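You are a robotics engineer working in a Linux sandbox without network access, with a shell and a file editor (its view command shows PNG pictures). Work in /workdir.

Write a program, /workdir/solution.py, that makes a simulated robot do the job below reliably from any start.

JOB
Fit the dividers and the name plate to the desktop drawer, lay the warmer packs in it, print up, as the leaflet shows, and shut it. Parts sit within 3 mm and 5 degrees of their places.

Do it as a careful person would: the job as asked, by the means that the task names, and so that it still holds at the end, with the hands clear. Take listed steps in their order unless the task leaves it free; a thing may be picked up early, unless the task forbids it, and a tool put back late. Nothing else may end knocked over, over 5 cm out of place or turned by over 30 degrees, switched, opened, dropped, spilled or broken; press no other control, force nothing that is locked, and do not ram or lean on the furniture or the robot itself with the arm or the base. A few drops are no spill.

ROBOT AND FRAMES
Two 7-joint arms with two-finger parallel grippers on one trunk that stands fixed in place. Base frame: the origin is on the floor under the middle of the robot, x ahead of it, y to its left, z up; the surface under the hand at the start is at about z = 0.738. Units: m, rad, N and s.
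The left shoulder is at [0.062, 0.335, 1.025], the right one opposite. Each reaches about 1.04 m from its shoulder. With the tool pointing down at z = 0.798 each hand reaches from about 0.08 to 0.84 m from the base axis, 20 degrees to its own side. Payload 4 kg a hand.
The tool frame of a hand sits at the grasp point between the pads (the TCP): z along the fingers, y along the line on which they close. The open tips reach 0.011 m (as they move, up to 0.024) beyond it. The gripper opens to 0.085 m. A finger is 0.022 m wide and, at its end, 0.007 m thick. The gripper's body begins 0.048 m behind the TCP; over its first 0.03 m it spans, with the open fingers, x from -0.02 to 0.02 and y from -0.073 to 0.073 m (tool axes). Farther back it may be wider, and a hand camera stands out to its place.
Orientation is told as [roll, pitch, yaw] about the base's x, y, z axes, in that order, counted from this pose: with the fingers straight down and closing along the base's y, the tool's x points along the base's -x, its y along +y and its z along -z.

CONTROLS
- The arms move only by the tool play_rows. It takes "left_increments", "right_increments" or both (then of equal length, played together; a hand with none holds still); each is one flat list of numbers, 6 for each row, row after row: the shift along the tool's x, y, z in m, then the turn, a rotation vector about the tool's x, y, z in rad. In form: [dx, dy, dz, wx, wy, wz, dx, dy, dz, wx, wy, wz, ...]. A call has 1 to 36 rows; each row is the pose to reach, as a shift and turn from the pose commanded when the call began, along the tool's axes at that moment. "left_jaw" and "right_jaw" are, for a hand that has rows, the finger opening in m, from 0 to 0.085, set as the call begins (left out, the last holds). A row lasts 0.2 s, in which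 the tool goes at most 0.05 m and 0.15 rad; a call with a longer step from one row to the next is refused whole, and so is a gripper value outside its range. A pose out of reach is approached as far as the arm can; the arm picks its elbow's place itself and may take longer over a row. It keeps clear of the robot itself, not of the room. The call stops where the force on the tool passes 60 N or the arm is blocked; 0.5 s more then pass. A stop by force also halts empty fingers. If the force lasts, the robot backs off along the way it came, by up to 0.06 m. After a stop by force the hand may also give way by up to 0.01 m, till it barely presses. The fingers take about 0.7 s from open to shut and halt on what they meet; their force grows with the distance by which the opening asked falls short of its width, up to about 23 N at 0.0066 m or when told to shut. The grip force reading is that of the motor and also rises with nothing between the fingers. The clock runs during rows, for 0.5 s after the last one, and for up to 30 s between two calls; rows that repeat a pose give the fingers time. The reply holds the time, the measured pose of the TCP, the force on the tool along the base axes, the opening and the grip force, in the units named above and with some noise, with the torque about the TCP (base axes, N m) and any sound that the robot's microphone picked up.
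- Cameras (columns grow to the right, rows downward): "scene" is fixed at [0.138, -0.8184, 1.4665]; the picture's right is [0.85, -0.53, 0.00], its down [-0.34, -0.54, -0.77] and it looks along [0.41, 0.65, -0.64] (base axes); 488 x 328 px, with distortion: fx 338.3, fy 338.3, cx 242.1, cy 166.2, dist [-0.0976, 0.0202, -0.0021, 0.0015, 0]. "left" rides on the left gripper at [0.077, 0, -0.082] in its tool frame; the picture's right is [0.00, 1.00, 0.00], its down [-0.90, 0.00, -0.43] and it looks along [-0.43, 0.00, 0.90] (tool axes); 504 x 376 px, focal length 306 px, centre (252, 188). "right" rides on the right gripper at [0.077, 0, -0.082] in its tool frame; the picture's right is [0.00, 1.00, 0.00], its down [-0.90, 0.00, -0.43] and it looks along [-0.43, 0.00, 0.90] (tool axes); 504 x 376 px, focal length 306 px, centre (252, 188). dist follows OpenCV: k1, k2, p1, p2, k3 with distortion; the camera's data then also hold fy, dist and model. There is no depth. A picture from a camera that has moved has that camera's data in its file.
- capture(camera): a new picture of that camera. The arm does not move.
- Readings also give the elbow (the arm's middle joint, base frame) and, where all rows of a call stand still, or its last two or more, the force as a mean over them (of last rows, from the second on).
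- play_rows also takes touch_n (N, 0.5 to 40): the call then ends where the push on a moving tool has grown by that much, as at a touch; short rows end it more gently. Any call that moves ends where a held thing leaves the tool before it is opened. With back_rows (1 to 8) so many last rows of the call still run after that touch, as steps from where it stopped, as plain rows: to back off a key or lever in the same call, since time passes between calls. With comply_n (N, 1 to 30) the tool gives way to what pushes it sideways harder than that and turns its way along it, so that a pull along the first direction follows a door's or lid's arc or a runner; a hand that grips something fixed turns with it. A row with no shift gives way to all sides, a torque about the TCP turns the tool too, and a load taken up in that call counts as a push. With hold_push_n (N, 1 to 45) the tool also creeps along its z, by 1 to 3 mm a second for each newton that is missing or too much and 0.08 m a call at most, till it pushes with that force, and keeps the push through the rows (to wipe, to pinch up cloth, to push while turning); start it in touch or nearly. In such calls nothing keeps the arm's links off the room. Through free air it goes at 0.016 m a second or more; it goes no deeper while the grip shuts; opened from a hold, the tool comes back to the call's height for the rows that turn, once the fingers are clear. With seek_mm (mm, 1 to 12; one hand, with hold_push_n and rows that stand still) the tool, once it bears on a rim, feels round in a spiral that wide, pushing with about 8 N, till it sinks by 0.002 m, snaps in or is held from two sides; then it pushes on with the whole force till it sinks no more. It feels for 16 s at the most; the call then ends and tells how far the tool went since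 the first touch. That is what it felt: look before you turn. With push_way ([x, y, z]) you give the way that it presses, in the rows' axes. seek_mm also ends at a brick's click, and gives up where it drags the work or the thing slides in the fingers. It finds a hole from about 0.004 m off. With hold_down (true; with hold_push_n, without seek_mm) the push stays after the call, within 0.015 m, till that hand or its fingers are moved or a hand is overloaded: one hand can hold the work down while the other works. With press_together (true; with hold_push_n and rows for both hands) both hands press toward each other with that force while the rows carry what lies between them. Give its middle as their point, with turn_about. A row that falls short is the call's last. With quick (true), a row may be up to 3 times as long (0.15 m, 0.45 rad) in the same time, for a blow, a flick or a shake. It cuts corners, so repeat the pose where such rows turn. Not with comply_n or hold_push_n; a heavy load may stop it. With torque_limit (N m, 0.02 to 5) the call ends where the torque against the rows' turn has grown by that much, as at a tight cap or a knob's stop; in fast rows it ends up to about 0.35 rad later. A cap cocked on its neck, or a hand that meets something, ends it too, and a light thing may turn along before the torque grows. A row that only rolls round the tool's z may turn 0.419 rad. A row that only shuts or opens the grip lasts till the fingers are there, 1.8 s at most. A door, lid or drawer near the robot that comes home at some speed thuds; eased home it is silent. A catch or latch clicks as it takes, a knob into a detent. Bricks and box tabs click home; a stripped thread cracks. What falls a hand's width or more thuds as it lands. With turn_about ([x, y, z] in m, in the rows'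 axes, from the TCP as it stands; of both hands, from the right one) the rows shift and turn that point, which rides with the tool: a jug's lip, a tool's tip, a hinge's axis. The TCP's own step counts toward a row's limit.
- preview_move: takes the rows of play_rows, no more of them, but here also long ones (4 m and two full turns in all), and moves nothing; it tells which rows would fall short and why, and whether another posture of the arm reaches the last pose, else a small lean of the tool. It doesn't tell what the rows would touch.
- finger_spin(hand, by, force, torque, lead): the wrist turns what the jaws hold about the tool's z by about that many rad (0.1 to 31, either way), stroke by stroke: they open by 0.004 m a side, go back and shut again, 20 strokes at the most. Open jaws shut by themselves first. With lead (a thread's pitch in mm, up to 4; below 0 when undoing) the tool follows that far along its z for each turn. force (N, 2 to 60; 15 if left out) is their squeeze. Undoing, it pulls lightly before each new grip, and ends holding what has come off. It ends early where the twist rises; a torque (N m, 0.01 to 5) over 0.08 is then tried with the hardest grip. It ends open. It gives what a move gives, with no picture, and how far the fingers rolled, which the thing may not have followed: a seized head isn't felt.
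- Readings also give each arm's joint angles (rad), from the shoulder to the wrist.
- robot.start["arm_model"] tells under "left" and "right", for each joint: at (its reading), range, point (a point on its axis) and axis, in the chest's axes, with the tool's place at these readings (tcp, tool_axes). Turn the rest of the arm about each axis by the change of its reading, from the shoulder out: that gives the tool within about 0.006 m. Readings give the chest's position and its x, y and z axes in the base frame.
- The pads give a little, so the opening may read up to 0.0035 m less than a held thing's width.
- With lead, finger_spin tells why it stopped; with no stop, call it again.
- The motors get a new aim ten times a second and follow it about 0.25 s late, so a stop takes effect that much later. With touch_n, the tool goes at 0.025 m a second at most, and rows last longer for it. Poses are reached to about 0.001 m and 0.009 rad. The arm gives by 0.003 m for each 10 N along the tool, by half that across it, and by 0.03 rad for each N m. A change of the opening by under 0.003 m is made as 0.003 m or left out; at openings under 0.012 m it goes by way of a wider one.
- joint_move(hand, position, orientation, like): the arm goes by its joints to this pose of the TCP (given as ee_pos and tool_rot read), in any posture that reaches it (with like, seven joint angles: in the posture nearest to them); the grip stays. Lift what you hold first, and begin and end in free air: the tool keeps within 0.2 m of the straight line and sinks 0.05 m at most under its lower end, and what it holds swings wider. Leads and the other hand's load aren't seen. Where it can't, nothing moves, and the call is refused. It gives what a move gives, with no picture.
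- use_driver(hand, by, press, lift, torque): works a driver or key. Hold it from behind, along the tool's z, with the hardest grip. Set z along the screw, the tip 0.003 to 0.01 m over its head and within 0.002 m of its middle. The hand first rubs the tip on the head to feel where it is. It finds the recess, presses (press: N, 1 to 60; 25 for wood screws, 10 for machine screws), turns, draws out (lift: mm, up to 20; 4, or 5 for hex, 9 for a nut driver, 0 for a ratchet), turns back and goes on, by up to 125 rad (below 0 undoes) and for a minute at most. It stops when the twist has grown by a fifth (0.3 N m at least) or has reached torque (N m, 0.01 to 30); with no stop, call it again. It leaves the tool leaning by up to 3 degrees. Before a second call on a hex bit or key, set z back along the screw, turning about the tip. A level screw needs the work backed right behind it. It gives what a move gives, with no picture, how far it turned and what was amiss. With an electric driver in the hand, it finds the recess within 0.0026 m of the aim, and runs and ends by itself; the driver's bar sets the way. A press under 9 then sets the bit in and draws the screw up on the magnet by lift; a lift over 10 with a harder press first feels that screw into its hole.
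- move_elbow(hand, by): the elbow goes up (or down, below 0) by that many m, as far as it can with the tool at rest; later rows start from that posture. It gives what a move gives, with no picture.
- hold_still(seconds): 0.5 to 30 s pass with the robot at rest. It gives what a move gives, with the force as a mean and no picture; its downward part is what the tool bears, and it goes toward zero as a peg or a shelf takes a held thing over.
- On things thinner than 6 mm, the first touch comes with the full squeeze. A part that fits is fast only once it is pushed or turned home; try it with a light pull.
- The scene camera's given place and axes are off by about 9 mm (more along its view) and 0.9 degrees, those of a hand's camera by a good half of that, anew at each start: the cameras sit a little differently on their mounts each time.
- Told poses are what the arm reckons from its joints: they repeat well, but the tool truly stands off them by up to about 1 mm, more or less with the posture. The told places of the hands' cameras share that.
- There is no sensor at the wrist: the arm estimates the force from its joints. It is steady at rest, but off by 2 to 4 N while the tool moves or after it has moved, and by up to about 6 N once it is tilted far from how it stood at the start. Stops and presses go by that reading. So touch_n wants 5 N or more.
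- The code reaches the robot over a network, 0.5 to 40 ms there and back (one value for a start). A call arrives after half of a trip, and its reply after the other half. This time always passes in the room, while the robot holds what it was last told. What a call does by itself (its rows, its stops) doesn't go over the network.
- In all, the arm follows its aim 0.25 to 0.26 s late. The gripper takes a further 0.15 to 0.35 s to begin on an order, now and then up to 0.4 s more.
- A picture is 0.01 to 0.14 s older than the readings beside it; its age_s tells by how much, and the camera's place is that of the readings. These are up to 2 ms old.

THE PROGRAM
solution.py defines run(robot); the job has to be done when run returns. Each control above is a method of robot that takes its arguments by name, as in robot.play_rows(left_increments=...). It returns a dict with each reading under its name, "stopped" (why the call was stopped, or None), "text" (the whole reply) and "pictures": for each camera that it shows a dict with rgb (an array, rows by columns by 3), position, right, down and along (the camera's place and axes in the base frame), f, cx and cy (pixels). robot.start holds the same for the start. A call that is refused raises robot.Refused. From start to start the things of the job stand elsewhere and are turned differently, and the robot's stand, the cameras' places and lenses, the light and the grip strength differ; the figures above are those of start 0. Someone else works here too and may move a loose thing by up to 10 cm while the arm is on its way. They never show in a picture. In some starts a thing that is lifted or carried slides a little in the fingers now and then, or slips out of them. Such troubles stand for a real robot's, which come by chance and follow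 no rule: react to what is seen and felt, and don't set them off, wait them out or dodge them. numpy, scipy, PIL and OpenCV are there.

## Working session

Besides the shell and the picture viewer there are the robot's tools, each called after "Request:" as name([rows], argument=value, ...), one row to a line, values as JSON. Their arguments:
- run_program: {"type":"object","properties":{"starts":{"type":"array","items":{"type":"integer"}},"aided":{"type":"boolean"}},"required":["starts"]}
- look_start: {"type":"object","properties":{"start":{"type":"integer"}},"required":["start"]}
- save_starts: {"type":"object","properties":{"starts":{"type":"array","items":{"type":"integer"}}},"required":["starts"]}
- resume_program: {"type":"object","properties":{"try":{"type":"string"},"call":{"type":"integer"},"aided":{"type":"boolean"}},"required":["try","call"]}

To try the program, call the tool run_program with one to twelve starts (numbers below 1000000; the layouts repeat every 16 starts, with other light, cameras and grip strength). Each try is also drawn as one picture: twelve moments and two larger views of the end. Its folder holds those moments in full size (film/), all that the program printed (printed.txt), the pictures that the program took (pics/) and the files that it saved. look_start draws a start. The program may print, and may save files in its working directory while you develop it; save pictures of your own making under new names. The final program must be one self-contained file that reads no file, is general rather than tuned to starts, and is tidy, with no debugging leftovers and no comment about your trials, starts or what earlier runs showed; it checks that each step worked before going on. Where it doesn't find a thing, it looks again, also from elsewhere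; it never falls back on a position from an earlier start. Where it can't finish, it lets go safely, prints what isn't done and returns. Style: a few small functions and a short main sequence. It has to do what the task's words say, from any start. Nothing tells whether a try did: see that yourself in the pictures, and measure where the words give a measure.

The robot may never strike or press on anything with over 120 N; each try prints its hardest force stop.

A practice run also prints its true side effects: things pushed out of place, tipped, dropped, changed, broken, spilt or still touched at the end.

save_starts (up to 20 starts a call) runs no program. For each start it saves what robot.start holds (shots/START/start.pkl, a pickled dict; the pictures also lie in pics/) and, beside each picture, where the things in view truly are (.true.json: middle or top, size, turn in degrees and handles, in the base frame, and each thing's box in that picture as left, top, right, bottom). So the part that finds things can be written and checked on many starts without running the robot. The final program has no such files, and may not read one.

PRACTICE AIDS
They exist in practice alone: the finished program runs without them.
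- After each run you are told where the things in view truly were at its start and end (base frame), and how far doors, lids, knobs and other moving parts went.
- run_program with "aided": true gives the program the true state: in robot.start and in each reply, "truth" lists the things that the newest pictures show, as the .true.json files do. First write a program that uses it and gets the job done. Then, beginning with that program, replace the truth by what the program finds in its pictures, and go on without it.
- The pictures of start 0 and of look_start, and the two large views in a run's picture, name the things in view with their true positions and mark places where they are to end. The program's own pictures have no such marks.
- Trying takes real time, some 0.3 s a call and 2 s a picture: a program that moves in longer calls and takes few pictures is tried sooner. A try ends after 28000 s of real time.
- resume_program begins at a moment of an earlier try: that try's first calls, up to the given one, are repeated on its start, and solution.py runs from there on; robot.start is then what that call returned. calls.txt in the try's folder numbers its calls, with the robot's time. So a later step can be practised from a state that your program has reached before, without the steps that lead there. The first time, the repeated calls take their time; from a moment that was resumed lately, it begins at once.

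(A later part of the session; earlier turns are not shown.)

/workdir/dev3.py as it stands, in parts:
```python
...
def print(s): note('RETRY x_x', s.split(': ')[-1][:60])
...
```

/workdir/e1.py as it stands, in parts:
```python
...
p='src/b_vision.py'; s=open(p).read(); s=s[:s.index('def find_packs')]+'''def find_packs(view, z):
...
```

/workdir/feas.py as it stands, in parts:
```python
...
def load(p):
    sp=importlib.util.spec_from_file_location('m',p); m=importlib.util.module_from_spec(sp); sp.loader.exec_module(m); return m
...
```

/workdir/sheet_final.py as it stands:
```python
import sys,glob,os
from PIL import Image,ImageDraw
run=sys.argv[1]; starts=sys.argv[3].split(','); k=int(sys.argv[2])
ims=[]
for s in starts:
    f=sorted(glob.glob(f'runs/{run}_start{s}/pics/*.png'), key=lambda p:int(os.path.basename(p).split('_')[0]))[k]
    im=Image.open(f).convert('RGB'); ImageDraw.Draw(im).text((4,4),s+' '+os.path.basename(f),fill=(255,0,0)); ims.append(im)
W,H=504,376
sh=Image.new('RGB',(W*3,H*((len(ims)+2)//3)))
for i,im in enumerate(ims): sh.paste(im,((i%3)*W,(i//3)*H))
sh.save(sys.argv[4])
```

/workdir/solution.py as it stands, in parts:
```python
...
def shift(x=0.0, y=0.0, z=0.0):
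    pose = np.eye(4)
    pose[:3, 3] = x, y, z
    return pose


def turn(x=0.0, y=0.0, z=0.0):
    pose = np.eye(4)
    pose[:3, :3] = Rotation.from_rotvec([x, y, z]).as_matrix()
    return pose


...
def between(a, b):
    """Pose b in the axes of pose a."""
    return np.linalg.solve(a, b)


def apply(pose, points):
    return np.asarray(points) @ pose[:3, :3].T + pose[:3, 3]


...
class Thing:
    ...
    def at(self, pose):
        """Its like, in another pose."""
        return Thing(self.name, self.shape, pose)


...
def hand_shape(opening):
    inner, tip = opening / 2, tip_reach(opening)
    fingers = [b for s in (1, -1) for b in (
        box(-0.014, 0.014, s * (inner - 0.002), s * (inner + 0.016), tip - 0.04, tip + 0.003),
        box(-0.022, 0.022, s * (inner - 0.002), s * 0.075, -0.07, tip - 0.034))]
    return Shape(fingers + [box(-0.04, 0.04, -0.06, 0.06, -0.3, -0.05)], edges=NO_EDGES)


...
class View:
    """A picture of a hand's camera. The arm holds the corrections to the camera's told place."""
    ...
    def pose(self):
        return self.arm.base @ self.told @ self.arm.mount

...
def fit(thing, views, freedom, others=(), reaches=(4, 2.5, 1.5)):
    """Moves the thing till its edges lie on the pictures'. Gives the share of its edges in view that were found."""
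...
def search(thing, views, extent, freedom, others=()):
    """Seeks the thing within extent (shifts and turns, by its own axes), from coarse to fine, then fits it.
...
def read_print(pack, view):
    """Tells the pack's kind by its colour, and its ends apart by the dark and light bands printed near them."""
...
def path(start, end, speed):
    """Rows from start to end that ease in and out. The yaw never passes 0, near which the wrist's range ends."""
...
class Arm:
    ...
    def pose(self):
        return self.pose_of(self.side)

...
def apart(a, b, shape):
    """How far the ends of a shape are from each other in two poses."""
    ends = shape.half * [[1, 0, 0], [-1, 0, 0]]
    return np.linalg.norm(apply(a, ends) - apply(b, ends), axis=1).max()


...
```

Request:
run_program(starts=[105,106,107,108,109,110,111,112,113,114,115,116])

```text
start 105: the program ran to its end; ended at 1024 s after 572 calls; force stops 0; side effects: none; picture: runs/086_start105/film.png
truly, at the start (base frame, m): long divider middle [0.678, 0.258, 0.756], turned -8.0 degrees; short divider middle [0.603, 0.303, 0.756], turned -8.0 degrees; short divider middle [0.608, 0.338, 0.756], turned -8.0 degrees; short divider middle [0.612, 0.373, 0.756], turned -8.0 degrees; name plate middle [0.759, 0.338, 0.758], turned -98.0 degrees; foot warmer pack middle [0.414, -0.236, 0.75], turned -98.0 degrees; foot warmer pack middle [0.487, -0.34, 0.75], turned -99.0 degrees; foot warmer pack middle [0.577, -0.358, 0.75], turned 82.0 degrees; foot warmer pack middle [0.789, -0.298, 0.744], turned 167.0 degrees; hand warmer pack middle [0.397, -0.322, 0.75], turned -105.0 degrees; hand warmer pack middle [0.504, -0.254, 0.75], turned 77.0 degrees; hand warmer pack middle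 [0.594, -0.272, 0.75], turned -104.0 degrees; hand warmer pack middle [0.794, -0.436, 0.744], turned 6.0 degrees; desktop drawer middle [0.526, 0.019, 0.762], slid to 0.1864 (shut 0.0, open 0.2); warmer tray middle [0.541, -0.306, 0.739], turned -101.0 degrees; desktop drawer unit middle [0.751, -0.02, 0.77], turned -100.0 degrees
truly, at the end (base frame, m): long divider middle [0.745, -0.019, 0.767], turned -100.0 degrees; short divider middle [0.76, 0.07, 0.767], turned -10.0 degrees; short divider middle [0.745, -0.019, 0.767], turned -10.0 degrees; short divider middle [0.729, -0.108, 0.767], turned -10.0 degrees; name plate middle [0.61, -0.118, 0.778], turned 80.0 degrees; foot warmer pack middle [0.769, -0.161, 0.761], turned -100.0 degrees; foot warmer pack middle [0.785, -0.072, 0.761], turned -100.0 degrees; foot warmer pack middle [0.802, 0.017, 0.761], turned 80.0 degrees; hand warmer pack middle [0.69, -0.055, 0.761], turned 80.0 degrees; hand warmer pack middle [0.706, 0.034, 0.761], turned 80.0 degrees; hand warmer pack middle [0.674, -0.144, 0.761], turned 80.0 degrees; warmer tray middle [0.541, -0.306, 0.739], turned -101.0 degrees; divider tray middle [0.686, 0.317, 0.743], turned -98.0 degrees
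truly, parts that move: desktop drawer slides from 0 (shut) to 200 (open) mm: 186.4 at the start, -0 to 200 on the way, 0 at the end
While trying to lay a foot warmer pack: it slipped out of the fingers.
While trying to lay a hand warmer pack: it slipped out of the fingers.
While trying to lay a hand warmer pack: a hand warmer pack did not lie print up.
While trying to lay a hand warmer pack: a hand warmer pack did not lie print up.
While trying to lay a hand warmer pack: a hand warmer pack did not lie print up.

start 106: the program ran to its end; ended at 806 s after 459 calls; force stops 0; side effects: none; picture: runs/086_start106/film.png
truly, at the start (base frame, m): long divider middle [0.601, 0.25, 0.761], turned -9.0 degrees; short divider middle [0.528, 0.297, 0.761], turned -9.0 degrees; short divider middle [0.533, 0.332, 0.761], turned -9.0 degrees; short divider middle [0.539, 0.366, 0.761], turned -9.0 degrees; name plate middle [0.684, 0.328, 0.763], turned -99.0 degrees; foot warmer pack middle [0.392, -0.274, 0.755], turned -93.0 degrees; foot warmer pack middle [0.474, -0.371, 0.755], turned -94.0 degrees; foot warmer pack middle [0.565, -0.381, 0.755], turned 87.0 degrees; foot warmer pack middle [0.666, -0.304, 0.755], turned -92.0 degrees; hand warmer pack middle [0.382, -0.362, 0.755], turned -100.0 degrees; hand warmer pack middle [0.483, -0.284, 0.755], turned 82.0 degrees; hand warmer pack middle [0.575, -0.294, 0.755], turned -99.0 degrees; hand warmer pack middle [0.669, -0.377, 0.755], turned 84.0 degrees; desktop drawer middle [0.485, 0.002, 0.767], slid to 0.1943 (shut 0.0, open 0.2); warmer tray middle [0.524, -0.333, 0.744], turned -96.0 degrees; divider tray middle [0.611, 0.309, 0.748], turned -99.0 degrees
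truly, at the end (base frame, m): long divider middle [0.713, -0.027, 0.772], turned -97.0 degrees; short divider middle [0.713, -0.027, 0.772], turned -7.0 degrees; short divider middle [0.702, -0.116, 0.772], turned -7.0 degrees; name plate middle [0.583, -0.131, 0.783], turned 83.0 degrees; foot warmer pack middle [0.745, -0.167, 0.766], turned -97.0 degrees; foot warmer pack middle [0.757, -0.077, 0.766], turned -97.0 degrees; foot warmer pack middle [0.768, 0.012, 0.766], turned 83.0 degrees; hand warmer pack middle [0.649, -0.155, 0.766], turned -97.0 degrees; hand warmer pack middle [0.661, -0.065, 0.766], turned 83.0 degrees; warmer tray middle [0.524, -0.333, 0.744], turned -96.0 degrees; divider tray middle [0.611, 0.309, 0.748], turned -99.0 degrees
truly, parts that move: desktop drawer slides from 0 (shut) to 200 (open) mm: 194.3 at the start, -0 to 200 on the way, 0 at the end

start 107: the program ran to its end; ended at 791 s after 459 calls; force stops 0; side effects: none; picture: runs/086_start107/film.png
truly, at the start (base frame, m): long divider middle [0.623, 0.322, 0.755], turned -14.0 degrees; short divider middle [0.555, 0.376, 0.755], turned -14.0 degrees; short divider middle [0.563, 0.41, 0.755], turned -14.0 degrees; short divider middle [0.572, 0.444, 0.755], turned -14.0 degrees; name plate middle [0.714, 0.392, 0.757], turned -104.0 degrees; foot warmer pack middle [0.389, -0.215, 0.749], turned -93.0 degrees; foot warmer pack middle [0.472, -0.312, 0.749], turned -94.0 degrees; foot warmer pack middle [0.564, -0.321, 0.749], turned 87.0 degrees; foot warmer pack middle [0.664, -0.243, 0.749], turned -92.0 degrees; hand warmer pack middle [0.381, -0.303, 0.749], turned -100.0 degrees; hand warmer pack middle [0.481, -0.225,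 0.749], turned 82.0 degrees; hand warmer pack middle [0.573, -0.234, 0.749], turned -99.0 degrees; hand warmer pack middle [0.752, -0.356, 0.746], turned -139.0 degrees; warmer tray middle [0.522, -0.273, 0.738], turned -96.0 degrees; desktop drawer middle [0.502, 0.062, 0.76], slid to 0.1831 (shut 0.0, open 0.2); desktop drawer unit middle [0.724, 0.031, 0.769], turned -98.0 degrees
truly, at the end (base frame, m): long divider middle [0.718, 0.032, 0.766], turned -98.0 degrees; short divider middle [0.731, 0.121, 0.766], turned -8.0 degrees; short divider middle [0.718, 0.032, 0.766], turned -8.0 degrees; short divider middle [0.705, -0.058, 0.766], turned -8.0 degrees; name plate middle [0.586, -0.07, 0.777], turned 82.0 degrees; foot warmer pack middle [0.748, -0.11, 0.76], turned -98.0 degrees; foot warmer pack middle [0.76, -0.02, 0.76], turned -98.0 degrees; foot warmer pack middle [0.774, 0.069, 0.76], turned 82.0 degrees; hand warmer pack middle [0.651, -0.095, 0.76], turned -98.0 degrees; hand warmer pack middle [0.665, -0.006, 0.76], turned 82.0 degrees; hand warmer pack middle [0.677, 0.083, 0.76], turned -98.0 degrees; warmer tray middle [0.522, -0.273, 0.738], turned -96.0 degrees; divider tray middle [0.638, 0.381, 0.742], turned -104.0 degrees
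truly, parts that move: desktop drawer slides from 0 (shut) to 200 (open) mm: 183.1 at the start, -0 to 200 on the way, 0 at the end

start 108: the program ran to its end; ended at 773 s after 449 calls; force stops 0; side effects: none; picture: runs/086_start108/film.png
truly, at the start (base frame, m): long divider middle [0.592, 0.322, 0.769], turned 3.0 degrees; short divider middle [0.51, 0.354, 0.769], turned 3.0 degrees; short divider middle [0.509, 0.389, 0.769], turned 3.0 degrees; short divider middle [0.507, 0.424, 0.769], turned 3.0 degrees; name plate middle [0.658, 0.415, 0.771], turned -87.0 degrees; foot warmer pack middle [0.469, -0.246, 0.763], turned -87.0 degrees; foot warmer pack middle [0.562, -0.333, 0.763], turned -88.0 degrees; foot warmer pack middle [0.654, -0.333, 0.763], turned 93.0 degrees; foot warmer pack middle [0.745, -0.244, 0.763], turned -86.0 degrees; hand warmer pack middle [0.47, -0.334, 0.763], turned -94.0 degrees; hand warmer pack middle [0.561, -0.245, 0.763], turned 88.0 degrees; hand warmer pack middle [0.653, -0.245, 0.763], turned -93.0 degrees; hand warmer pack middle [0.746, -0.332, 0.763], turned -92.0 degrees; desktop drawer middle [0.528, 0.043, 0.774], slid to 0.1871 (shut 0.0, open 0.2); warmer tray middle [0.608, -0.289, 0.752], turned -90.0 degrees; divider tray middle [0.589, 0.382, 0.756], turned -87.0 degrees
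truly, at the end (base frame, m): long divider middle [0.75, 0.048, 0.78], turned -89.0 degrees; short divider middle [0.748, 0.138, 0.78], turned 1.0 degrees; short divider middle [0.75, 0.047, 0.78], turned 1.0 degrees; short divider middle [0.752, -0.043, 0.78], turned 1.0 degrees; name plate middle [0.637, -0.075, 0.791], turned 91.0 degrees; foot warmer pack middle [0.802, -0.087, 0.774], turned -89.0 degrees; foot warmer pack middle [0.801, 0.004, 0.774], turned -89.0 degrees; foot warmer pack middle [0.799, 0.093, 0.774], turned 91.0 degrees; hand warmer pack middle [0.706, -0.088, 0.774], turned -89.0 degrees; hand warmer pack middle [0.704, 0.002, 0.774], turned 91.0 degrees; hand warmer pack middle [0.702, 0.092, 0.774], turned -89.0 degrees; divider tray middle [0.589, 0.382, 0.756], turned -87.0 degrees; warmer tray middle [0.608, -0.289, 0.752], turned -90.0 degrees
truly, parts that move: desktop drawer slides from 0 (shut) to 200 (open) mm: 187.1 at the start, -0 to 200 on the way, 0 at the end

start 109: the program ran to its end; ended at 919 s after 526 calls; force stops 0; side effects: none; picture: runs/086_start109/film.png
truly, at the start (base frame, m): long divider middle [0.636, 0.312, 0.752], turned 8.0 degrees; short divider middle [0.552, 0.336, 0.752], turned 8.0 degrees; short divider middle [0.548, 0.37, 0.752], turned 8.0 degrees; short divider middle [0.543, 0.405, 0.752], turned 8.0 degrees; name plate middle [0.694, 0.41, 0.754], turned -82.0 degrees; foot warmer pack middle [0.454, -0.263, 0.746], turned -88.0 degrees; foot warmer pack middle [0.544, -0.352, 0.746], turned -89.0 degrees; foot warmer pack middle [0.636, -0.354, 0.746], turned 92.0 degrees; foot warmer pack middle [0.73, -0.268, 0.746], turned -87.0 degrees; hand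 warmer pack middle [0.452, -0.351, 0.746], turned -95.0 degrees; hand warmer pack middle [0.546, -0.264, 0.746], turned 87.0 degrees; hand warmer pack middle [0.638, -0.266, 0.746], turned -94.0 degrees; hand warmer pack middle [0.728, -0.356, 0.746], turned -93.0 degrees; desktop drawer middle [0.526, 0.01, 0.758], slid to 0.183 (shut 0.0, open 0.2); desktop drawer unit middle [0.75, 0.006, 0.766], turned -91.0 degrees; warmer tray middle [0.591, -0.309, 0.735], turned -91.0 degrees
truly, at the end (base frame, m): long divider middle [0.745, 0.006, 0.763], turned -91.0 degrees; short divider middle [0.746, 0.097, 0.763], turned -1.0 degrees; short divider middle [0.744, 0.006, 0.763], turned -1.0 degrees; short divider middle [0.743, -0.083, 0.763], turned -1.0 degrees; name plate middle [0.627, -0.112, 0.774], turned -91.0 degrees; foot warmer pack middle [0.792, -0.13, 0.757], turned -91.0 degrees; foot warmer pack middle [0.793, -0.04, 0.757], turned -91.0 degrees; foot warmer pack middle [0.795, 0.05, 0.757], turned 89.0 degrees; hand warmer pack middle [0.695, -0.128, 0.757], turned -91.0 degrees; hand warmer pack middle [0.697, -0.038, 0.757], turned 89.0 degrees; hand warmer pack middle [0.697, 0.052, 0.757], turned -91.0 degrees; divider tray middle [0.628, 0.372, 0.739], turned -82.0 degrees; warmer tray middle [0.591, -0.309, 0.735], turned -91.0 degrees
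truly, parts that move: desktop drawer slides from 0 (shut) to 200 (open) mm: 183 at the start, -0 to 200 on the way, 0 at the end
While trying to lay a foot warmer pack: it slipped out of the fingers.
While trying to lay a foot warmer pack: the foot warmer pack is not where it was.
While trying to fit the name plate: it slipped out of the fingers.

start 110: the program ran to its end; ended at 1032 s after 558 calls; force stops 0; side effects: none; picture: runs/086_start110/film.png
truly, at the start (base frame, m): long divider middle [0.565, 0.299, 0.77], turned -2.0 degrees; short divider middle [0.486, 0.336, 0.77], turned -2.0 degrees; short divider middle [0.487, 0.371, 0.77], turned -2.0 degrees; short divider middle [0.488, 0.406, 0.77], turned -2.0 degrees; name plate middle [0.637, 0.387, 0.772], turned -92.0 degrees; foot warmer pack middle [0.491, -0.3, 0.764], turned -81.0 degrees; foot warmer pack middle [0.592, -0.378, 0.764], turned -82.0 degrees; foot warmer pack middle [0.683, -0.368, 0.764], turned 99.0 degrees; foot warmer pack middle [0.766, -0.271, 0.764], turned -80.0 degrees; hand warmer pack middle [0.5, -0.387, 0.764], turned -88.0 degrees; hand warmer pack middle [0.583, -0.29, 0.764], turned 94.0 degrees; hand warmer pack middle [0.674, -0.281, 0.764], turned -87.0 degrees; hand warmer pack middle [0.775, -0.359, 0.764], turned -86.0 degrees; desktop drawer middle [0.513, 0.003, 0.775], slid to 0.1839 (shut 0.0, open 0.2); divider tray middle [0.566, 0.359, 0.757], turned -92.0 degrees; desktop drawer unit middle [0.736, 0.035, 0.784], turned -82.0 degrees
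truly, at the end (base frame, m): name plate middle [0.632, -0.101, 0.792], turned 98.0 degrees; divider tray middle [0.566, 0.359, 0.757], turned -92.0 degrees; warmer tray middle [0.633, -0.329, 0.753], turned -84.0 degrees
truly, parts that move: desktop drawer slides from 0 (shut) to 200 (open) mm: 183.9 at the start, -0 to 200 on the way, 0 at the end
While trying to fit the short divider: it slipped out of the fingers.
While trying to lay a foot warmer pack: it slipped out of the fingers.
While trying to fit the name plate: it slipped out of the fingers.

start 111: the program ran to its end; ended at 749 s after 436 calls; force stops 0; side effects: none; picture: runs/086_start111/film.png
truly, at the start (base frame, m): long divider middle [0.718, 0.28, 0.763], turned -15.0 degrees; short divider middle [0.65, 0.335, 0.763], turned -15.0 degrees; short divider middle [0.659, 0.369, 0.763], turned -15.0 degrees; short divider middle [0.669, 0.402, 0.763], turned -15.0 degrees; name plate middle [0.809, 0.348, 0.765], turned -105.0 degrees; foot warmer pack middle [0.436, -0.201, 0.757], turned -102.0 degrees; foot warmer pack middle [0.501, -0.31, 0.757], turned -103.0 degrees; foot warmer pack middle [0.59, -0.334, 0.757], turned 78.0 degrees; foot warmer pack middle [0.702, -0.274, 0.757], turned -101.0 degrees; hand warmer pack middle [0.412, -0.286, 0.757], turned -109.0 degrees; hand warmer pack middle [0.524, -0.225, 0.757], turned 73.0 degrees; hand warmer pack middle [0.613, -0.249, 0.757], turned -108.0 degrees; hand warmer pack middle [0.679, -0.359, 0.757], turned -107.0 degrees; warmer tray middle [0.557, -0.28, 0.746], turned -105.0 degrees; desktop drawer middle [0.553, 0.053, 0.768], slid to 0.2 (shut 0.0, open 0.2)
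truly, at the end (base frame, m): long divider middle [0.781, -0.003, 0.774], turned -104.0 degrees; short divider middle [0.781, -0.003, 0.774], turned -14.0 degrees; short divider middle [0.76, -0.09, 0.774], turned -14.0 degrees; name plate middle [0.64, -0.092, 0.785], turned 76.0 degrees; foot warmer pack middle [0.797, -0.146, 0.768], turned -104.0 degrees; foot warmer pack middle [0.818, -0.058, 0.768], turned -104.0 degrees; foot warmer pack middle [0.839, 0.029, 0.768], turned 76.0 degrees; hand warmer pack middle [0.703, -0.123, 0.768], turned -104.0 degrees; hand warmer pack middle [0.724, -0.035, 0.768], turned 76.0 degrees; warmer tray middle [0.557, -0.28, 0.746], turned -105.0 degrees; divider tray middle [0.734, 0.338, 0.75], turned -106.0 degrees
truly, parts that move: desktop drawer slides from 0 (shut) to 200 (open) mm: 200 at the start, -0 to 200 on the way, 0 at the end

start 112: the program ran to its end; ended at 921 s after 525 calls; force stops 0; side effects: none; picture: runs/086_start112/film.png
truly, at the start (base frame, m): long divider middle [0.632, 0.156, 0.763], turned -13.0 degrees; short divider middle [0.562, 0.209, 0.763], turned -13.0 degrees; short divider middle [0.57, 0.243, 0.763], turned -13.0 degrees; short divider middle [0.578, 0.277, 0.763], turned -13.0 degrees; name plate middle [0.72, 0.228, 0.765], turned -103.0 degrees; foot warmer pack middle [0.401, -0.357, 0.757], turned -101.0 degrees; foot warmer pack middle [0.469, -0.465, 0.757], turned -102.0 degrees; foot warmer pack middle [0.559, -0.486, 0.757], turned 79.0 degrees; foot warmer pack middle [0.669, -0.422, 0.757], turned -100.0 degrees; hand warmer pack middle [0.38, -0.443, 0.757], turned -108.0 degrees; hand warmer pack middle [0.49, -0.379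, 0.757], turned 74.0 degrees; hand warmer pack middle [0.579, -0.401, 0.757], turned -107.0 degrees; hand warmer pack middle [0.648, -0.508, 0.757], turned -106.0 degrees; warmer tray middle [0.524, -0.433, 0.746], turned -104.0 degrees; desktop drawer middle [0.523, -0.104, 0.768], slid to 0.1841 (shut 0.0, open 0.2); divider tray middle [0.645, 0.215, 0.75], turned -103.0 degrees
truly, at the end (base frame, m): name plate middle [0.601, -0.243, 0.785], turned 79.0 degrees; warmer tray middle [0.524, -0.433, 0.746], turned -104.0 degrees; divider tray middle [0.646, 0.217, 0.75], turned -104.0 degrees
truly, parts that move: desktop drawer slides from 0 (shut) to 200 (open) mm: 184.1 at the start, -0 to 200 on the way, 0 at the end
While trying to fit the short divider: it slipped out of the fingers.
While trying to lay a hand warmer pack: the hand warmer pack is not where it was.

start 113: the program ran to its end; ended at 837 s after 488 calls; force stops 0; side effects: none; picture: runs/086_start113/film.png
truly, at the start (base frame, m): long divider middle [0.7, 0.279, 0.757], turned -6.0 degrees; short divider middle [0.624, 0.322, 0.757], turned -6.0 degrees; short divider middle [0.627, 0.356, 0.757], turned -6.0 degrees; short divider middle [0.631, 0.391, 0.757], turned -6.0 degrees; name plate middle [0.779, 0.362, 0.759], turned -96.0 degrees; foot warmer pack middle [0.442, -0.261, 0.751], turned -96.0 degrees; foot warmer pack middle [0.52, -0.362, 0.751], turned -97.0 degrees; foot warmer pack middle [0.611, -0.375, 0.751], turned 84.0 degrees; foot warmer pack middle [0.715, -0.302, 0.751], turned -95.0 degrees; hand warmer pack middle [0.429, -0.348, 0.751], turned -103.0 degrees; hand warmer pack middle [0.533, -0.275, 0.751], turned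 79.0 degrees; hand warmer pack middle [0.624, -0.288, 0.751], turned -102.0 degrees; hand warmer pack middle [0.702, -0.389, 0.751], turned -101.0 degrees; warmer tray middle [0.572, -0.325, 0.74], turned -99.0 degrees; desktop drawer middle [0.546, 0.007, 0.762], slid to 0.1881 (shut 0.0, open 0.2); desktop drawer unit middle [0.773, -0.026, 0.771], turned -99.0 degrees
truly, at the end (base frame, m): long divider middle [0.767, -0.026, 0.768], turned -99.0 degrees; short divider middle [0.78, 0.063, 0.768], turned -9.0 degrees; short divider middle [0.767, -0.025, 0.768], turned -9.0 degrees; short divider middle [0.754, -0.115, 0.768], turned -9.0 degrees; name plate middle [0.635, -0.127, 0.779], turned 82.0 degrees; foot warmer pack middle [0.795, -0.167, 0.762], turned -99.0 degrees; foot warmer pack middle [0.809, -0.077, 0.762], turned -99.0 degrees; foot warmer pack middle [0.823, 0.011, 0.762], turned 81.0 degrees; hand warmer pack middle [0.7, -0.152, 0.762], turned -98.0 degrees; hand warmer pack middle [0.714, -0.062, 0.762], turned 81.0 degrees; warmer tray middle [0.572, -0.325, 0.74], turned -99.0 degrees; divider tray middle [0.706, 0.339, 0.744], turned -96.0 degrees
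truly, parts that move: desktop drawer slides from 0 (shut) to 200 (open) mm: 188.1 at the start, -0 to 200 on the way, 0 at the end
While trying to lay a foot warmer pack: it slipped out of the fingers.

start 114: the program ran to its end; ended at 853 s after 481 calls; force stops 0; side effects: none; picture: runs/086_start114/film.png
truly, at the start (base frame, m): long divider middle [0.598, 0.297, 0.769], turned 17.0 degrees; short divider middle [0.511, 0.307, 0.769], turned 17.0 degrees; short divider middle [0.501, 0.341, 0.769], turned 17.0 degrees; short divider middle [0.49, 0.374, 0.769], turned 17.0 degrees; name plate middle [0.638, 0.404, 0.771], turned -73.0 degrees; foot warmer pack middle [0.49, -0.309, 0.763], turned -82.0 degrees; foot warmer pack middle [0.588, -0.39, 0.763], turned -83.0 degrees; foot warmer pack middle [0.68, -0.383, 0.763], turned 98.0 degrees; foot warmer pack middle [0.765, -0.288, 0.763], turned -81.0 degrees; hand warmer pack middle [0.497, -0.397, 0.763], turned -89.0 degrees; hand warmer pack middle [0.581, -0.302, 0.763], turned 93.0 degrees; hand warmer pack middle [0.673, -0.295, 0.763], turned -88.0 degrees; hand warmer pack middle [0.772, -0.375, 0.763], turned -87.0 degrees; desktop drawer middle [0.525, -0.009, 0.775], slid to 0.1833 (shut 0.0, open 0.2); warmer tray middle [0.631, -0.342, 0.752], turned -85.0 degrees; desktop drawer unit middle [0.748, 0.016, 0.783], turned -84.0 degrees
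truly, at the end (base frame, m): name plate middle [0.64, -0.117, 0.791], turned -84.0 degrees; divider tray middle [0.58, 0.354, 0.756], turned -73.0 degrees; warmer tray middle [0.631, -0.342, 0.752], turned -85.0 degrees
truly, parts that move: desktop drawer slides from 0 (shut) to 200 (open) mm: 183.3 at the start, -0 to 200 on the way, 0 at the end
While trying to fit the name plate: it slipped out of the fingers.

start 115: the program ran to its end; ended at 860 s after 488 calls; force stops 0; side effects: none; picture: runs/086_start115/film.png
truly, at the start (base frame, m): long divider middle [0.566, 0.344, 0.771], turned -5.0 degrees; short divider middle [0.49, 0.387, 0.771], turned -5.0 degrees; short divider middle [0.493, 0.421, 0.771], turned -5.0 degrees; short divider middle [0.497, 0.456, 0.771], turned -5.0 degrees; name plate middle [0.645, 0.427, 0.773], turned -95.0 degrees; foot warmer pack middle [0.447, -0.261, 0.765], turned -82.0 degrees; foot warmer pack middle [0.546, -0.341, 0.765], turned -83.0 degrees; foot warmer pack middle [0.638, -0.333, 0.765], turned 98.0 degrees; foot warmer pack middle [0.722, -0.238, 0.765], turned -81.0 degrees; hand warmer pack middle [0.443, -0.336, 0.765], turned -83.0 degrees; hand warmer pack middle [0.539, -0.253, 0.765], turned 93.0 degrees; hand warmer pack middle [0.63, -0.246, 0.765], turned -88.0 degrees; hand warmer pack middle [0.73, -0.326, 0.765], turned -87.0 degrees; desktop drawer middle [0.488, 0.042, 0.776], slid to 0.1901 (shut 0.0, open 0.2); divider tray middle [0.572, 0.404, 0.758], turned -95.0 degrees; desktop drawer unit middle [0.719, 0.056, 0.785], turned -86.0 degrees
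truly, at the end (base frame, m): long divider middle [0.713, 0.056, 0.782], turned -86.0 degrees; short divider middle [0.708, 0.146, 0.782], turned 4.0 degrees; short divider middle [0.713, 0.056, 0.782], turned 4.0 degrees; short divider middle [0.719, -0.034, 0.782], turned 4.0 degrees; name plate middle [0.605, -0.071, 0.793], turned 93.0 degrees; foot warmer pack middle [0.771, -0.077, 0.776], turned -87.0 degrees; foot warmer pack middle [0.766, 0.014, 0.776], turned -86.0 degrees; foot warmer pack middle [0.759, 0.104, 0.776], turned 93.0 degrees; hand warmer pack middle [0.674, -0.082, 0.776], turned -86.0 degrees; hand warmer pack middle [0.669, 0.008, 0.776], turned 94.0 degrees; hand warmer pack middle [0.663, 0.098, 0.776], turned -87.0 degrees; divider tray middle [0.572, 0.404, 0.758], turned -95.0 degrees; warmer tray middle [0.588, -0.293, 0.754], turned -85.0 degrees
truly, parts that move: desktop drawer slides from 0 (shut) to 200 (open) mm: 190.1 at the start, -0 to 200 on the way, 0 at the end
While trying to fit the short divider: it slipped out of the fingers.

start 116: the program ran to its end; ended at 783 s after 460 calls; force stops 0; side effects: none; picture: runs/086_start116/film.png
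truly, at the start (base frame, m): long divider middle [0.541, 0.336, 0.762], turned 17.0 degrees; short divider middle [0.454, 0.347, 0.762], turned 17.0 degrees; short divider middle [0.444, 0.38, 0.762], turned 17.0 degrees; short divider middle [0.434, 0.414, 0.762], turned 17.0 degrees; name plate middle [0.583, 0.442, 0.764], turned -73.0 degrees; foot warmer pack middle [0.508, -0.24, 0.756], turned -71.0 degrees; foot warmer pack middle [0.62, -0.299, 0.756], turned -72.0 degrees; foot warmer pack middle [0.709, -0.274, 0.756], turned 109.0 degrees; foot warmer pack middle [0.773, -0.165, 0.756], turned -70.0 degrees; hand warmer pack middle [0.532, -0.324, 0.756], turned -78.0 degrees; hand warmer pack middle [0.596, -0.215, 0.756], turned 104.0 degrees; hand warmer pack middle [0.685, -0.19, 0.756], turned -77.0 degrees; hand warmer pack middle [0.797, -0.249, 0.756], turned -76.0 degrees; desktop drawer middle [0.492, 0.059, 0.767], slid to 0.1938 (shut 0.0, open 0.2); warmer tray middle [0.653, -0.245, 0.745], turned -74.0 degrees; divider tray middle [0.524, 0.393, 0.749], turned -73.0 degrees
truly, at the end (base frame, m): name plate middle [0.631, -0.029, 0.784], turned -76.0 degrees; divider tray middle [0.524, 0.393, 0.749], turned -73.0 degrees; warmer tray middle [0.653, -0.245, 0.745], turned -74.0 degrees
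truly, parts that move: desktop drawer slides from 0 (shut) to 200 (open) mm: 193.8 at the start, -0 to 200 on the way, 0 at the end
```

```bash
cd /workdir && L=105,106,107,108,109,110,111,112,113,114,115,116; python sheet_final.py 086 -2 $L my/fin_a.png; python sheet_final.py 086 -4 $L my/fin_c.png; grep -n -A32 "^class View" fin/b.py; python - <<'E'
import numpy as np
# true end places: yaw, long, shorts, plate, packs
T={105:(-100,[(.745,-.019),(.76,.07),(.745,-.019),(.729,-.108)],(.61,-.118),[(.769,-.161),(.785,-.072),(.802,.017),(.69,-.055),(.706,.034),(.674,-.144)]),
106:(-97,[(.713,-.027),(.713,-.027),(.702,-.116)],(.583,-.131),[(.745,-.167),(.757,-.077),(.768,.012),(.649,-.155),(.661,-.065)]),
107:(-98,[(.718,.032),(.731,.121),(.718,.032),(.705,-.058)],(.586,-.07),[(.748,-.11),(.76,-.02),(.774,.069),(.651,-.095),(.665,-.006),(.677,.083)]),
108:(-89,[(.75,.048),(.748,.138),(.75,.047),(.752,-.043)],(.637,-.075),[(.802,-.087),(.801,.004),(.799,.093),(.706,-.088),(.704,.002),(.702,.092)]),
109:(-91,[(.745,.006),(.746,.097),(.744,.006),(.743,-.083)],(.627,-.112),[(.792,-.13),(.793,-.04),(.795,.05),(.695,-.128),(.697,-.038),(.697,.052)]),
111:(-104,[(.781,-.003),(.781,-.003),(.76,-.09)],(.64,-.092),[(.797,-.146),(.818,-.058),(.839,.029),(.703,-.123),(.724,-.035)]),
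113:(-99,[(.767,-.026),(.78,.063),(.767,-.025),(.754,-.115)],(.635,-.127),[(.795,-.167),(.809,-.077),(.823,.011),(.7,-.152),(.714,-.062)]),
115:(-86,[(.713,.056),(.708,.146),(.713,.056),(.719,-.034)],(.605,-.071),[(.771,-.077),(.766,.014),(.759,.104),(.674,-.082),(.669,.008),(.663,.098)])}
C=lambda L:np.array([complex(*p) for p in L])
seats=C([(0,y) for y in(-.09,0,.09)]+[(-.1163,-.12)]); cells=C([(x,y) for x in(.0485,-.0485) for y in(.1355,.045,-.045,-.1355)])
for s,(yaw,d,pl,pk) in T.items():
    P=C(d+[pl]); r=np.exp(1j*np.radians(yaw+90)); M=seats[abs(((P-P[0])/r)[:,None]-seats).argmin(1)]
    r=((P-P.mean())*np.conj(M-M.mean())).sum(); r/=abs(r); o=P.mean()-r*M.mean()
    print(s,'parts',np.round(abs((P-o)/r-M)*1e3,1),'packs',np.round(abs(((C(pk)-o)/r)[:,None]-cells).min(1)*1e3,1))
E
```

```text
34:class View:
35-    """A picture of a hand's camera. The arm holds the corrections to the camera's told place."""
36-
37-    def __init__(self, picture, arm, hands):
38-        self.arm, self.hands = arm, hands
39-        self.told = shift(*picture["position"])
40-        self.told[:3, :3] = Rotation.from_matrix(
41-            np.array([picture["right"], picture["down"], picture["along"]]).T).as_matrix()
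42-        self.focal, self.centre = picture["f"], np.array([picture["cx"], picture["cy"]]) - 0.5
43-        rgb = np.asarray(picture["rgb"], np.float32)
44-        self.rgb = cv2.GaussianBlur(rgb * np.float32(140 / np.percentile(rgb, 80)), (0, 0), 0.6)
45-        self.size = np.array(rgb.shape[1::-1])
46-
47-    @property
48-    def pose(self):
49-        return self.arm.base @ self.told @ self.arm.mount
50-
51-    def pixels(self, seen):
52-        """Pixels of points that are given in the camera's axes."""
53-        return seen[..., :2] / np.maximum(seen[..., 2:], 1e-3) * self.focal + self.centre
54-
55-    def project(self, points):
56-        return self.pixels(apply(np.linalg.inv(self.pose), points))
57-
58-    def on_plane(self, pixels, z):
59-        """Where the rays through these pixels meet the level plane at height z."""
60-        rays = np.c_[(np.atleast_2d(pixels) - self.centre) / self.focal, np.ones(len(np.atleast_2d(pixels)))]
61-        rays, eye = rays @ self.pose[:3, :3].T, self.pose[:3, 3]
62-        return eye + rays * (z - eye[2]) / np.minimum(rays[:, 2:], -1e-3)
63-
64-    def frames(self, pixels, margin=6):
65-        return ((pixels > margin) & (pixels < self.size - 1 - margin)).all(-1)
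66-
105 parts [0.2 0.4 0.2 0.6 0.3] packs [0.7 0.4 1.8 0.7 1.5 0.5]
106 parts [0.3 0.3 0.2 0.4] packs [0.8 1.5 1.1 0.9 1.6]
107 parts [0.2 0.1 0.2 0.8 0.4] packs [1.6 0.5 1.5 0.5 1.4 0.6]
108 parts [0.5 0.5 0.5 0.6 0.4] packs [0.3 1.4 1.6 1.6 1.5 1.6]
109 parts [0.6 0.6 0.8 0.6 0.3] packs [0.8 1.  1.5 0.8 1.5 0.3]
111 parts [0.2 0.2 0.3 0.2] packs [0.6 0.3 0.5 0.9 0.6]
113 parts [0.4 0.4 0.6 0.3 0.6] packs [0.4 0.5 1.6 0.9 1.8]
115 parts [0.3 0.4 0.3 0.2 0.2] packs [1.1 1.5 0.1 0.7 1.3 0.9]
```

View /workdir/my/fin_a.png

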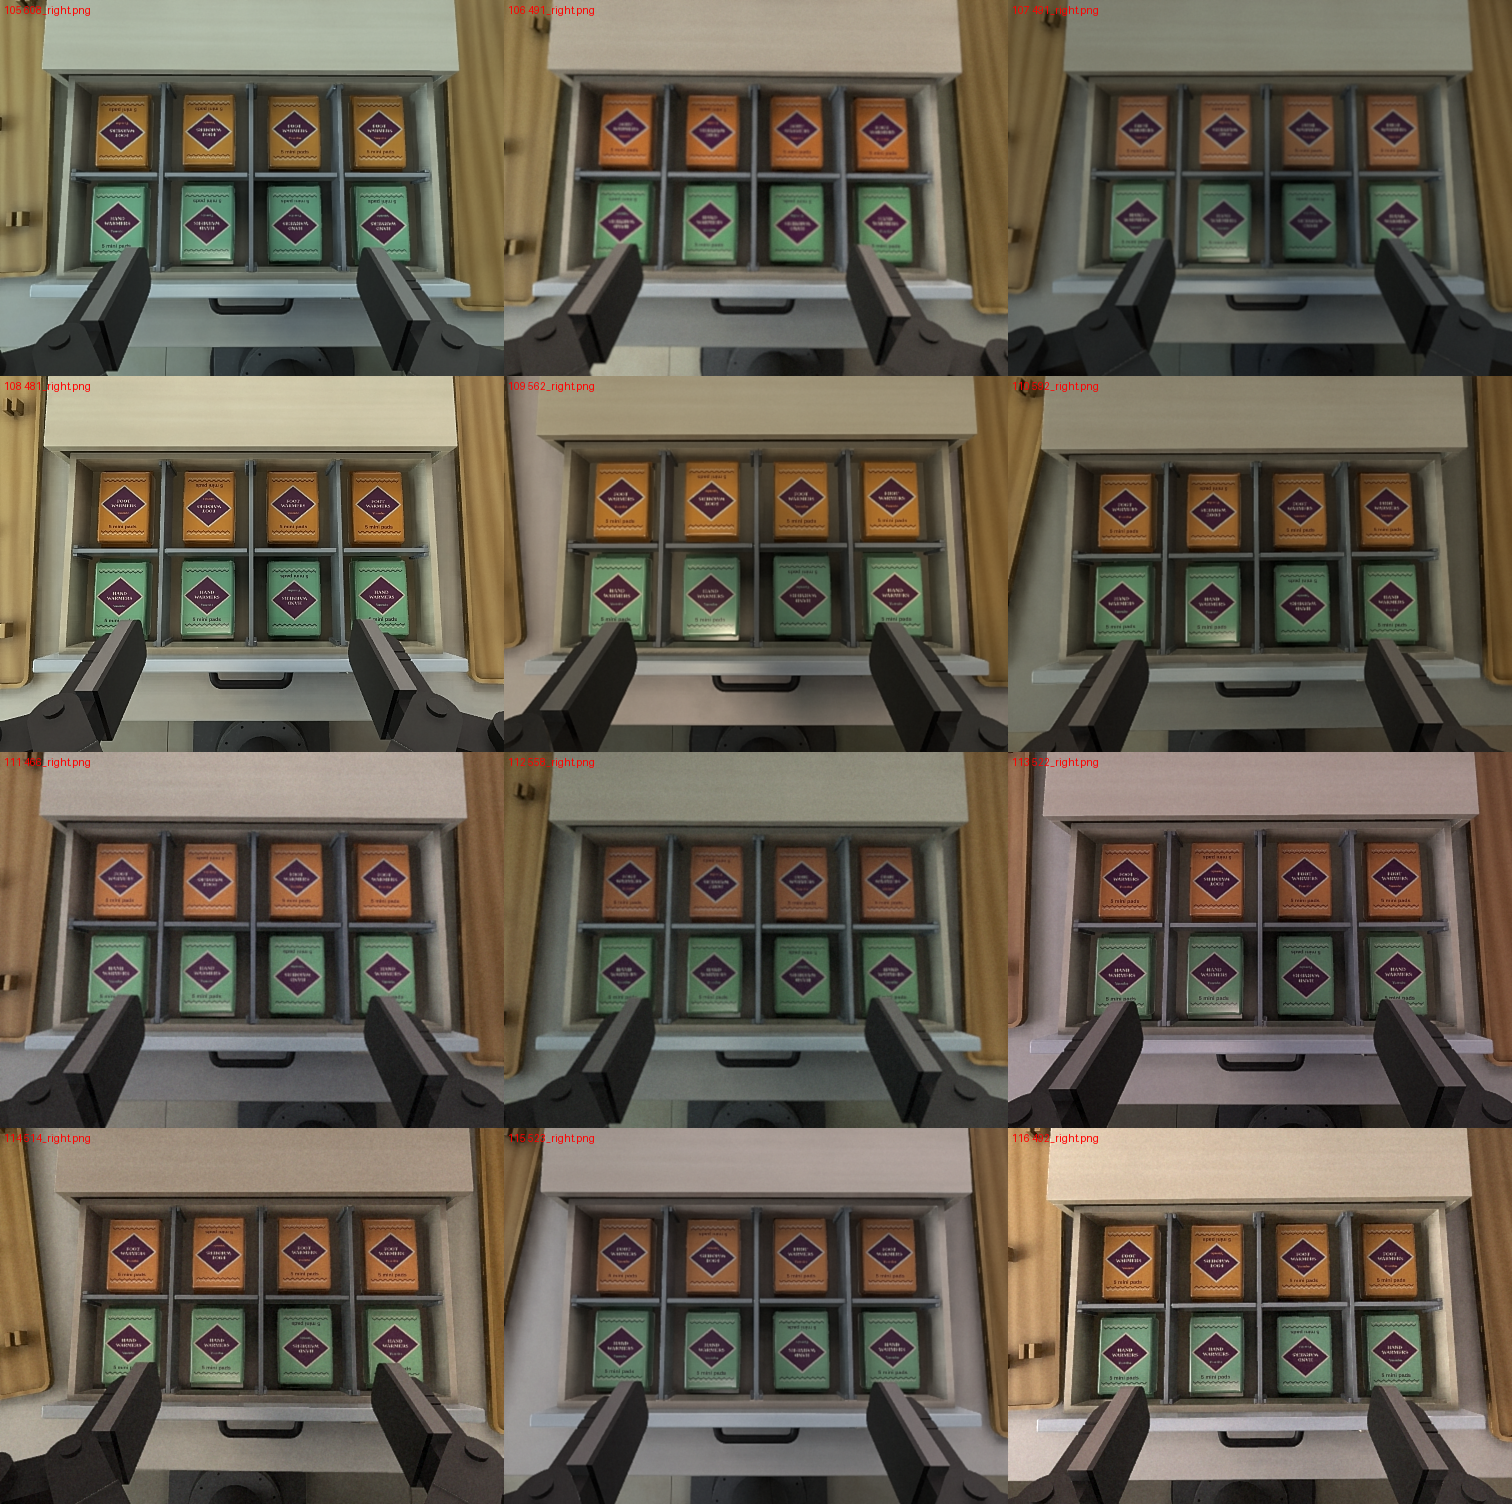

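View /workdir/my/fin_c.png

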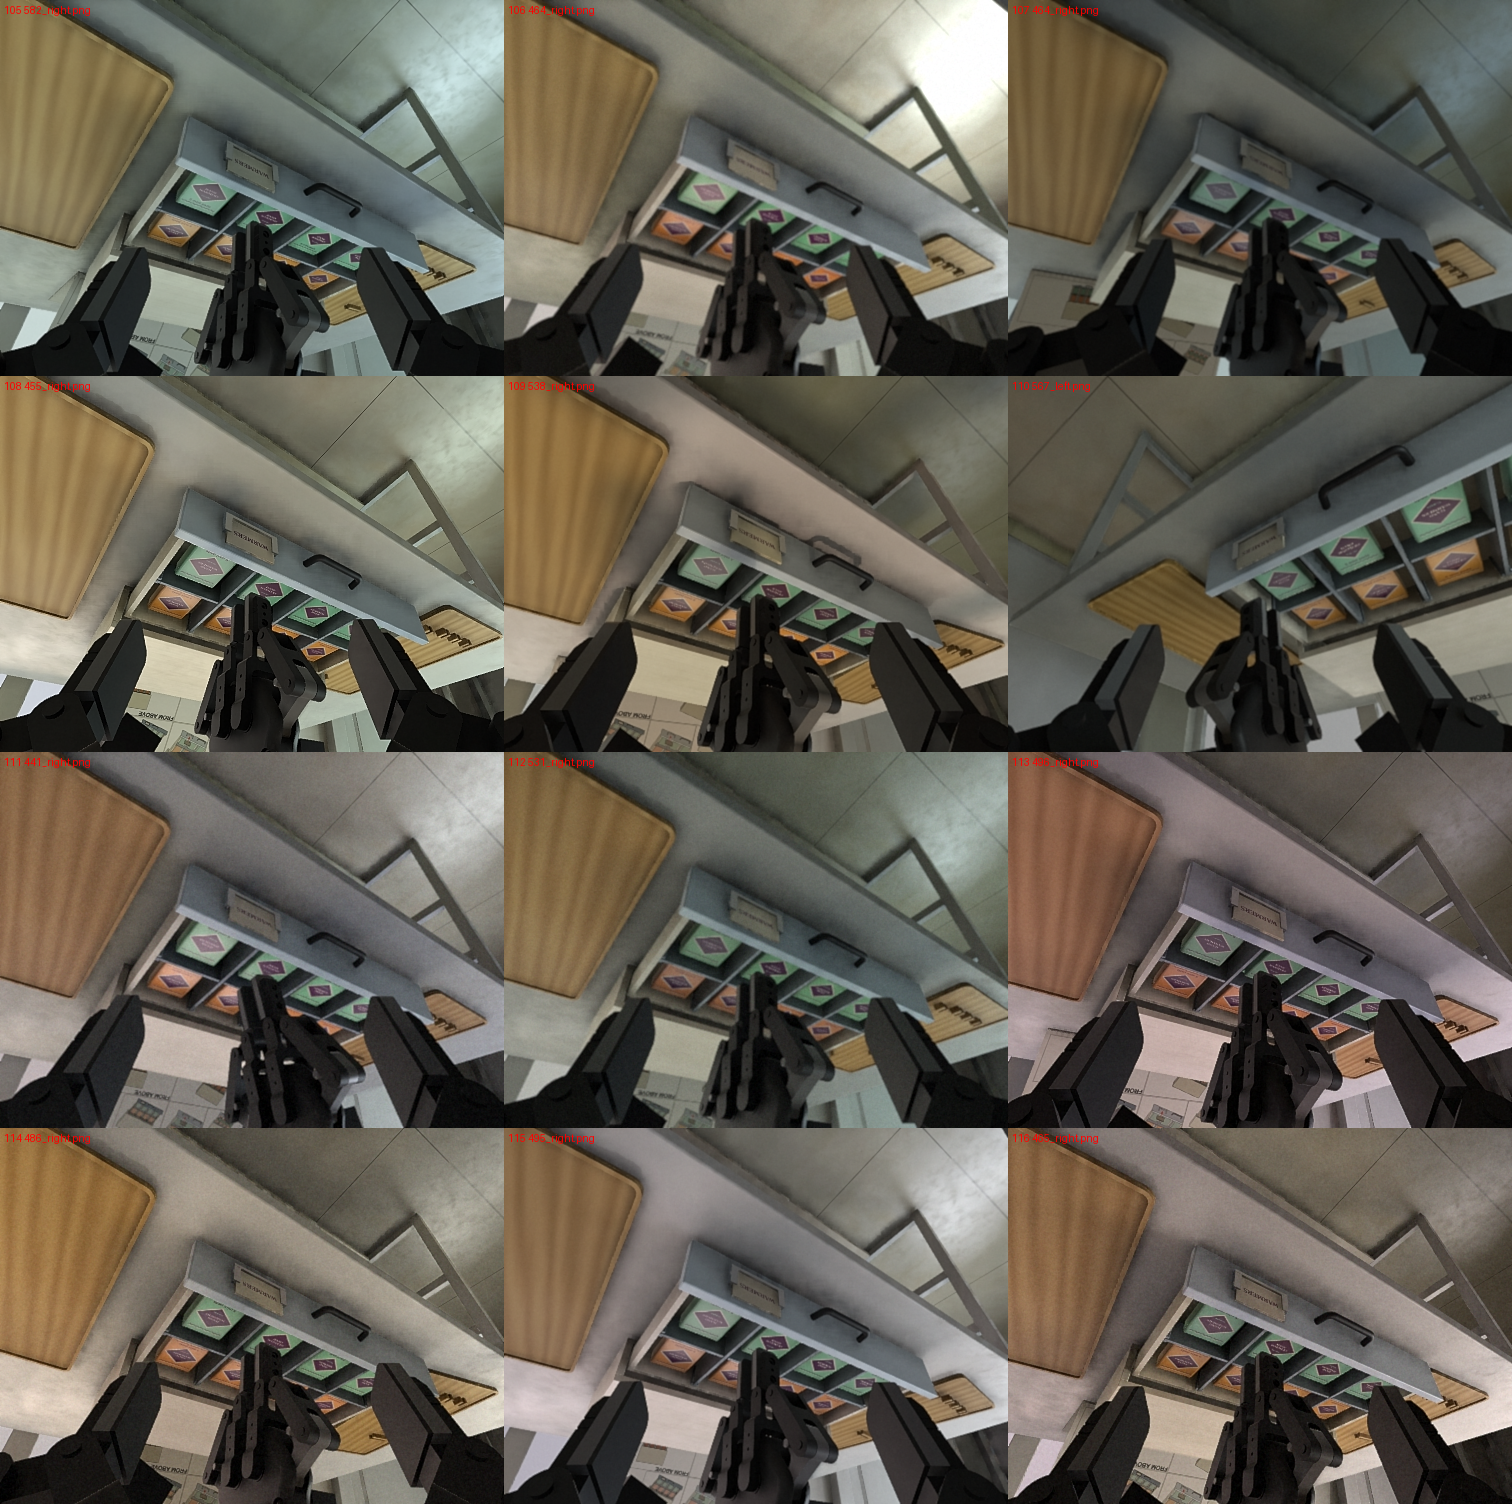

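```bash
cd /workdir && cmp solution.py keep_final.py && cmp solution.py runs/086_start116/solution.py && echo "solution.py is the tested build"; cat > meas_final.py <<'E'
import glob,os,json,types,numpy as np
from PIL import Image
import solution as S
for s in range(105,117):
    f=sorted(glob.glob(f'runs/086_start{s}/pics/*.png'),key=lambda p:int(os.path.basename(p).split('_')[0]))[-2]
    pic=json.load(open(f[:-4]+'.json')); pic=pic.get('camera',pic) if isinstance(pic.get('camera'),dict) else pic
    pic['rgb']=np.array(Image.open(f).convert('RGB'))
    arm=types.SimpleNamespace(base=np.eye(4),mount=np.eye(4),side='right')
    v=S.View(pic,arm,{})
    tool=v.told@np.linalg.inv(S.CAMERA)
    v.hands={'right':S.Thing('hand',S.hand_shape(0.085),tool),'left':S.Thing('hand',S.hand_shape(0.085),S.shift(0,3,0))}
    aim=S.apply(v.told,(0,0,0.3)); yaw=np.arctan2(v.told[0,0],-v.told[1,0])
    d=S.Thing('drawer',S.DIVIDED_DRAWER,S.shift(*aim)@S.turn(z=yaw)@S.shift(-(S.FRONT_X+0.1),0,-0.03))
    case=S.Thing('case',S.CASE,d.pose@S.shift(S.CASE_X))
    S.search(d,[v],(0.015,0.015,0.01,0,0,0.03),S.ON_TABLE,[case])
    for _ in range(3): sh=S.fit(d,[v],(0.01,0.01,0.01,0.02,0.02,0.02),[case],(2.5,1.5))
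    out=[]
    for seat in S.PACK_SEATS:
        place=d.pose@seat.pose; p=seat.at(place)
        S.search(p,[v],(0.008,0.016,0,0,0,0.15),S.SLIDING,[d]); S.read_print(p,v)
        b=S.between(place,p.pose); out.append((np.hypot(*b[:2,3])*1e3,abs(np.degrees(np.arcsin(b[1,0]))),p.name==seat.name))
    dv=[]
    for seat in S.DIVIDER_SEATS:
        place=d.pose@seat.pose; p=seat.at(place); S.fit(p,[v],S.IN_SEAT,[S.Thing('d',S.DRAWER,d.pose),case],(2.5,1.5)); dv.append(S.apart(place,p.pose,p.shape)*1e3)
    o=np.array(out); print(s,'fit %.2f'%sh,'packs mm',np.round(o[:,0],1),'max deg %.1f'%o[:,1].max(),'kinds',bool(o[:,2].all()),'dividers',np.round(dv,1))
E
python meas_final.py
```

```text
solution.py is the tested build
105 fit 0.92 packs mm [1.  1.5 1.  0.7 1.3 0.6 0.3 0.1] max deg 0.4 kinds True dividers [1.2 0.7 1.5 1.6]
106 fit 0.61 packs mm [6.8 5.2 1.9 5.  5.3 2.5 2.5 5.7] max deg 1.0 kinds True dividers [0.6 2.5 2.2 1.2]
107 fit 0.59 packs mm [4.9 3.5 5.5 7.6 2.6 2.7 2.  5.3] max deg 0.9 kinds True dividers [1.6 0.5 1.3 2.3]
108 fit 0.92 packs mm [1.  1.  0.9 0.5 0.2 1.2 0.7 1. ] max deg 0.6 kinds True dividers [2.2 1.1 1.1 1.8]
109 fit 0.93 packs mm [0.5 1.1 0.7 1.  0.6 0.5 1.6 0.8] max deg 0.5 kinds True dividers [2.3 1.3 0.5 0.3]
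110 fit 0.90 packs mm [1.1 0.6 1.  1.  1.5 0.3 1.4 0.7] max deg 0.8 kinds True dividers [2.  0.9 2.  1.8]
111 fit 0.90 packs mm [0.9 0.3 0.8 0.9 1.1 0.7 0.5 0.9] max deg 0.6 kinds True dividers [1.9 0.7 0.6 0.7]
112 fit 0.88 packs mm [1.  1.1 1.  1.5 1.2 0.4 1.  1. ] max deg 0.7 kinds True dividers [1.6 0.4 1.4 1.3]
113 fit 0.93 packs mm [1.  1.  0.2 0.6 0.9 0.6 0.6 0.5] max deg 0.4 kinds True dividers [0.8 0.3 1.2 1.1]
114 fit 0.92 packs mm [0.7 0.9 0.8 0.7 0.2 0.4 1.2 1.3] max deg 0.6 kinds True dividers [1.5 0.6 0.4 0.9]
115 fit 0.87 packs mm [1.2 0.1 1.3 1.9 1.4 0.5 1.  0.8] max deg 0.8 kinds True dividers [3.2 1.1 0.5 1. ]
116 fit 0.90 packs mm [0.7 0.6 0.9 0.2 0.7 0.8 0.6 0.5] max deg 0.7 kinds True dividers [0.2 1.  1.6 2.1]
```

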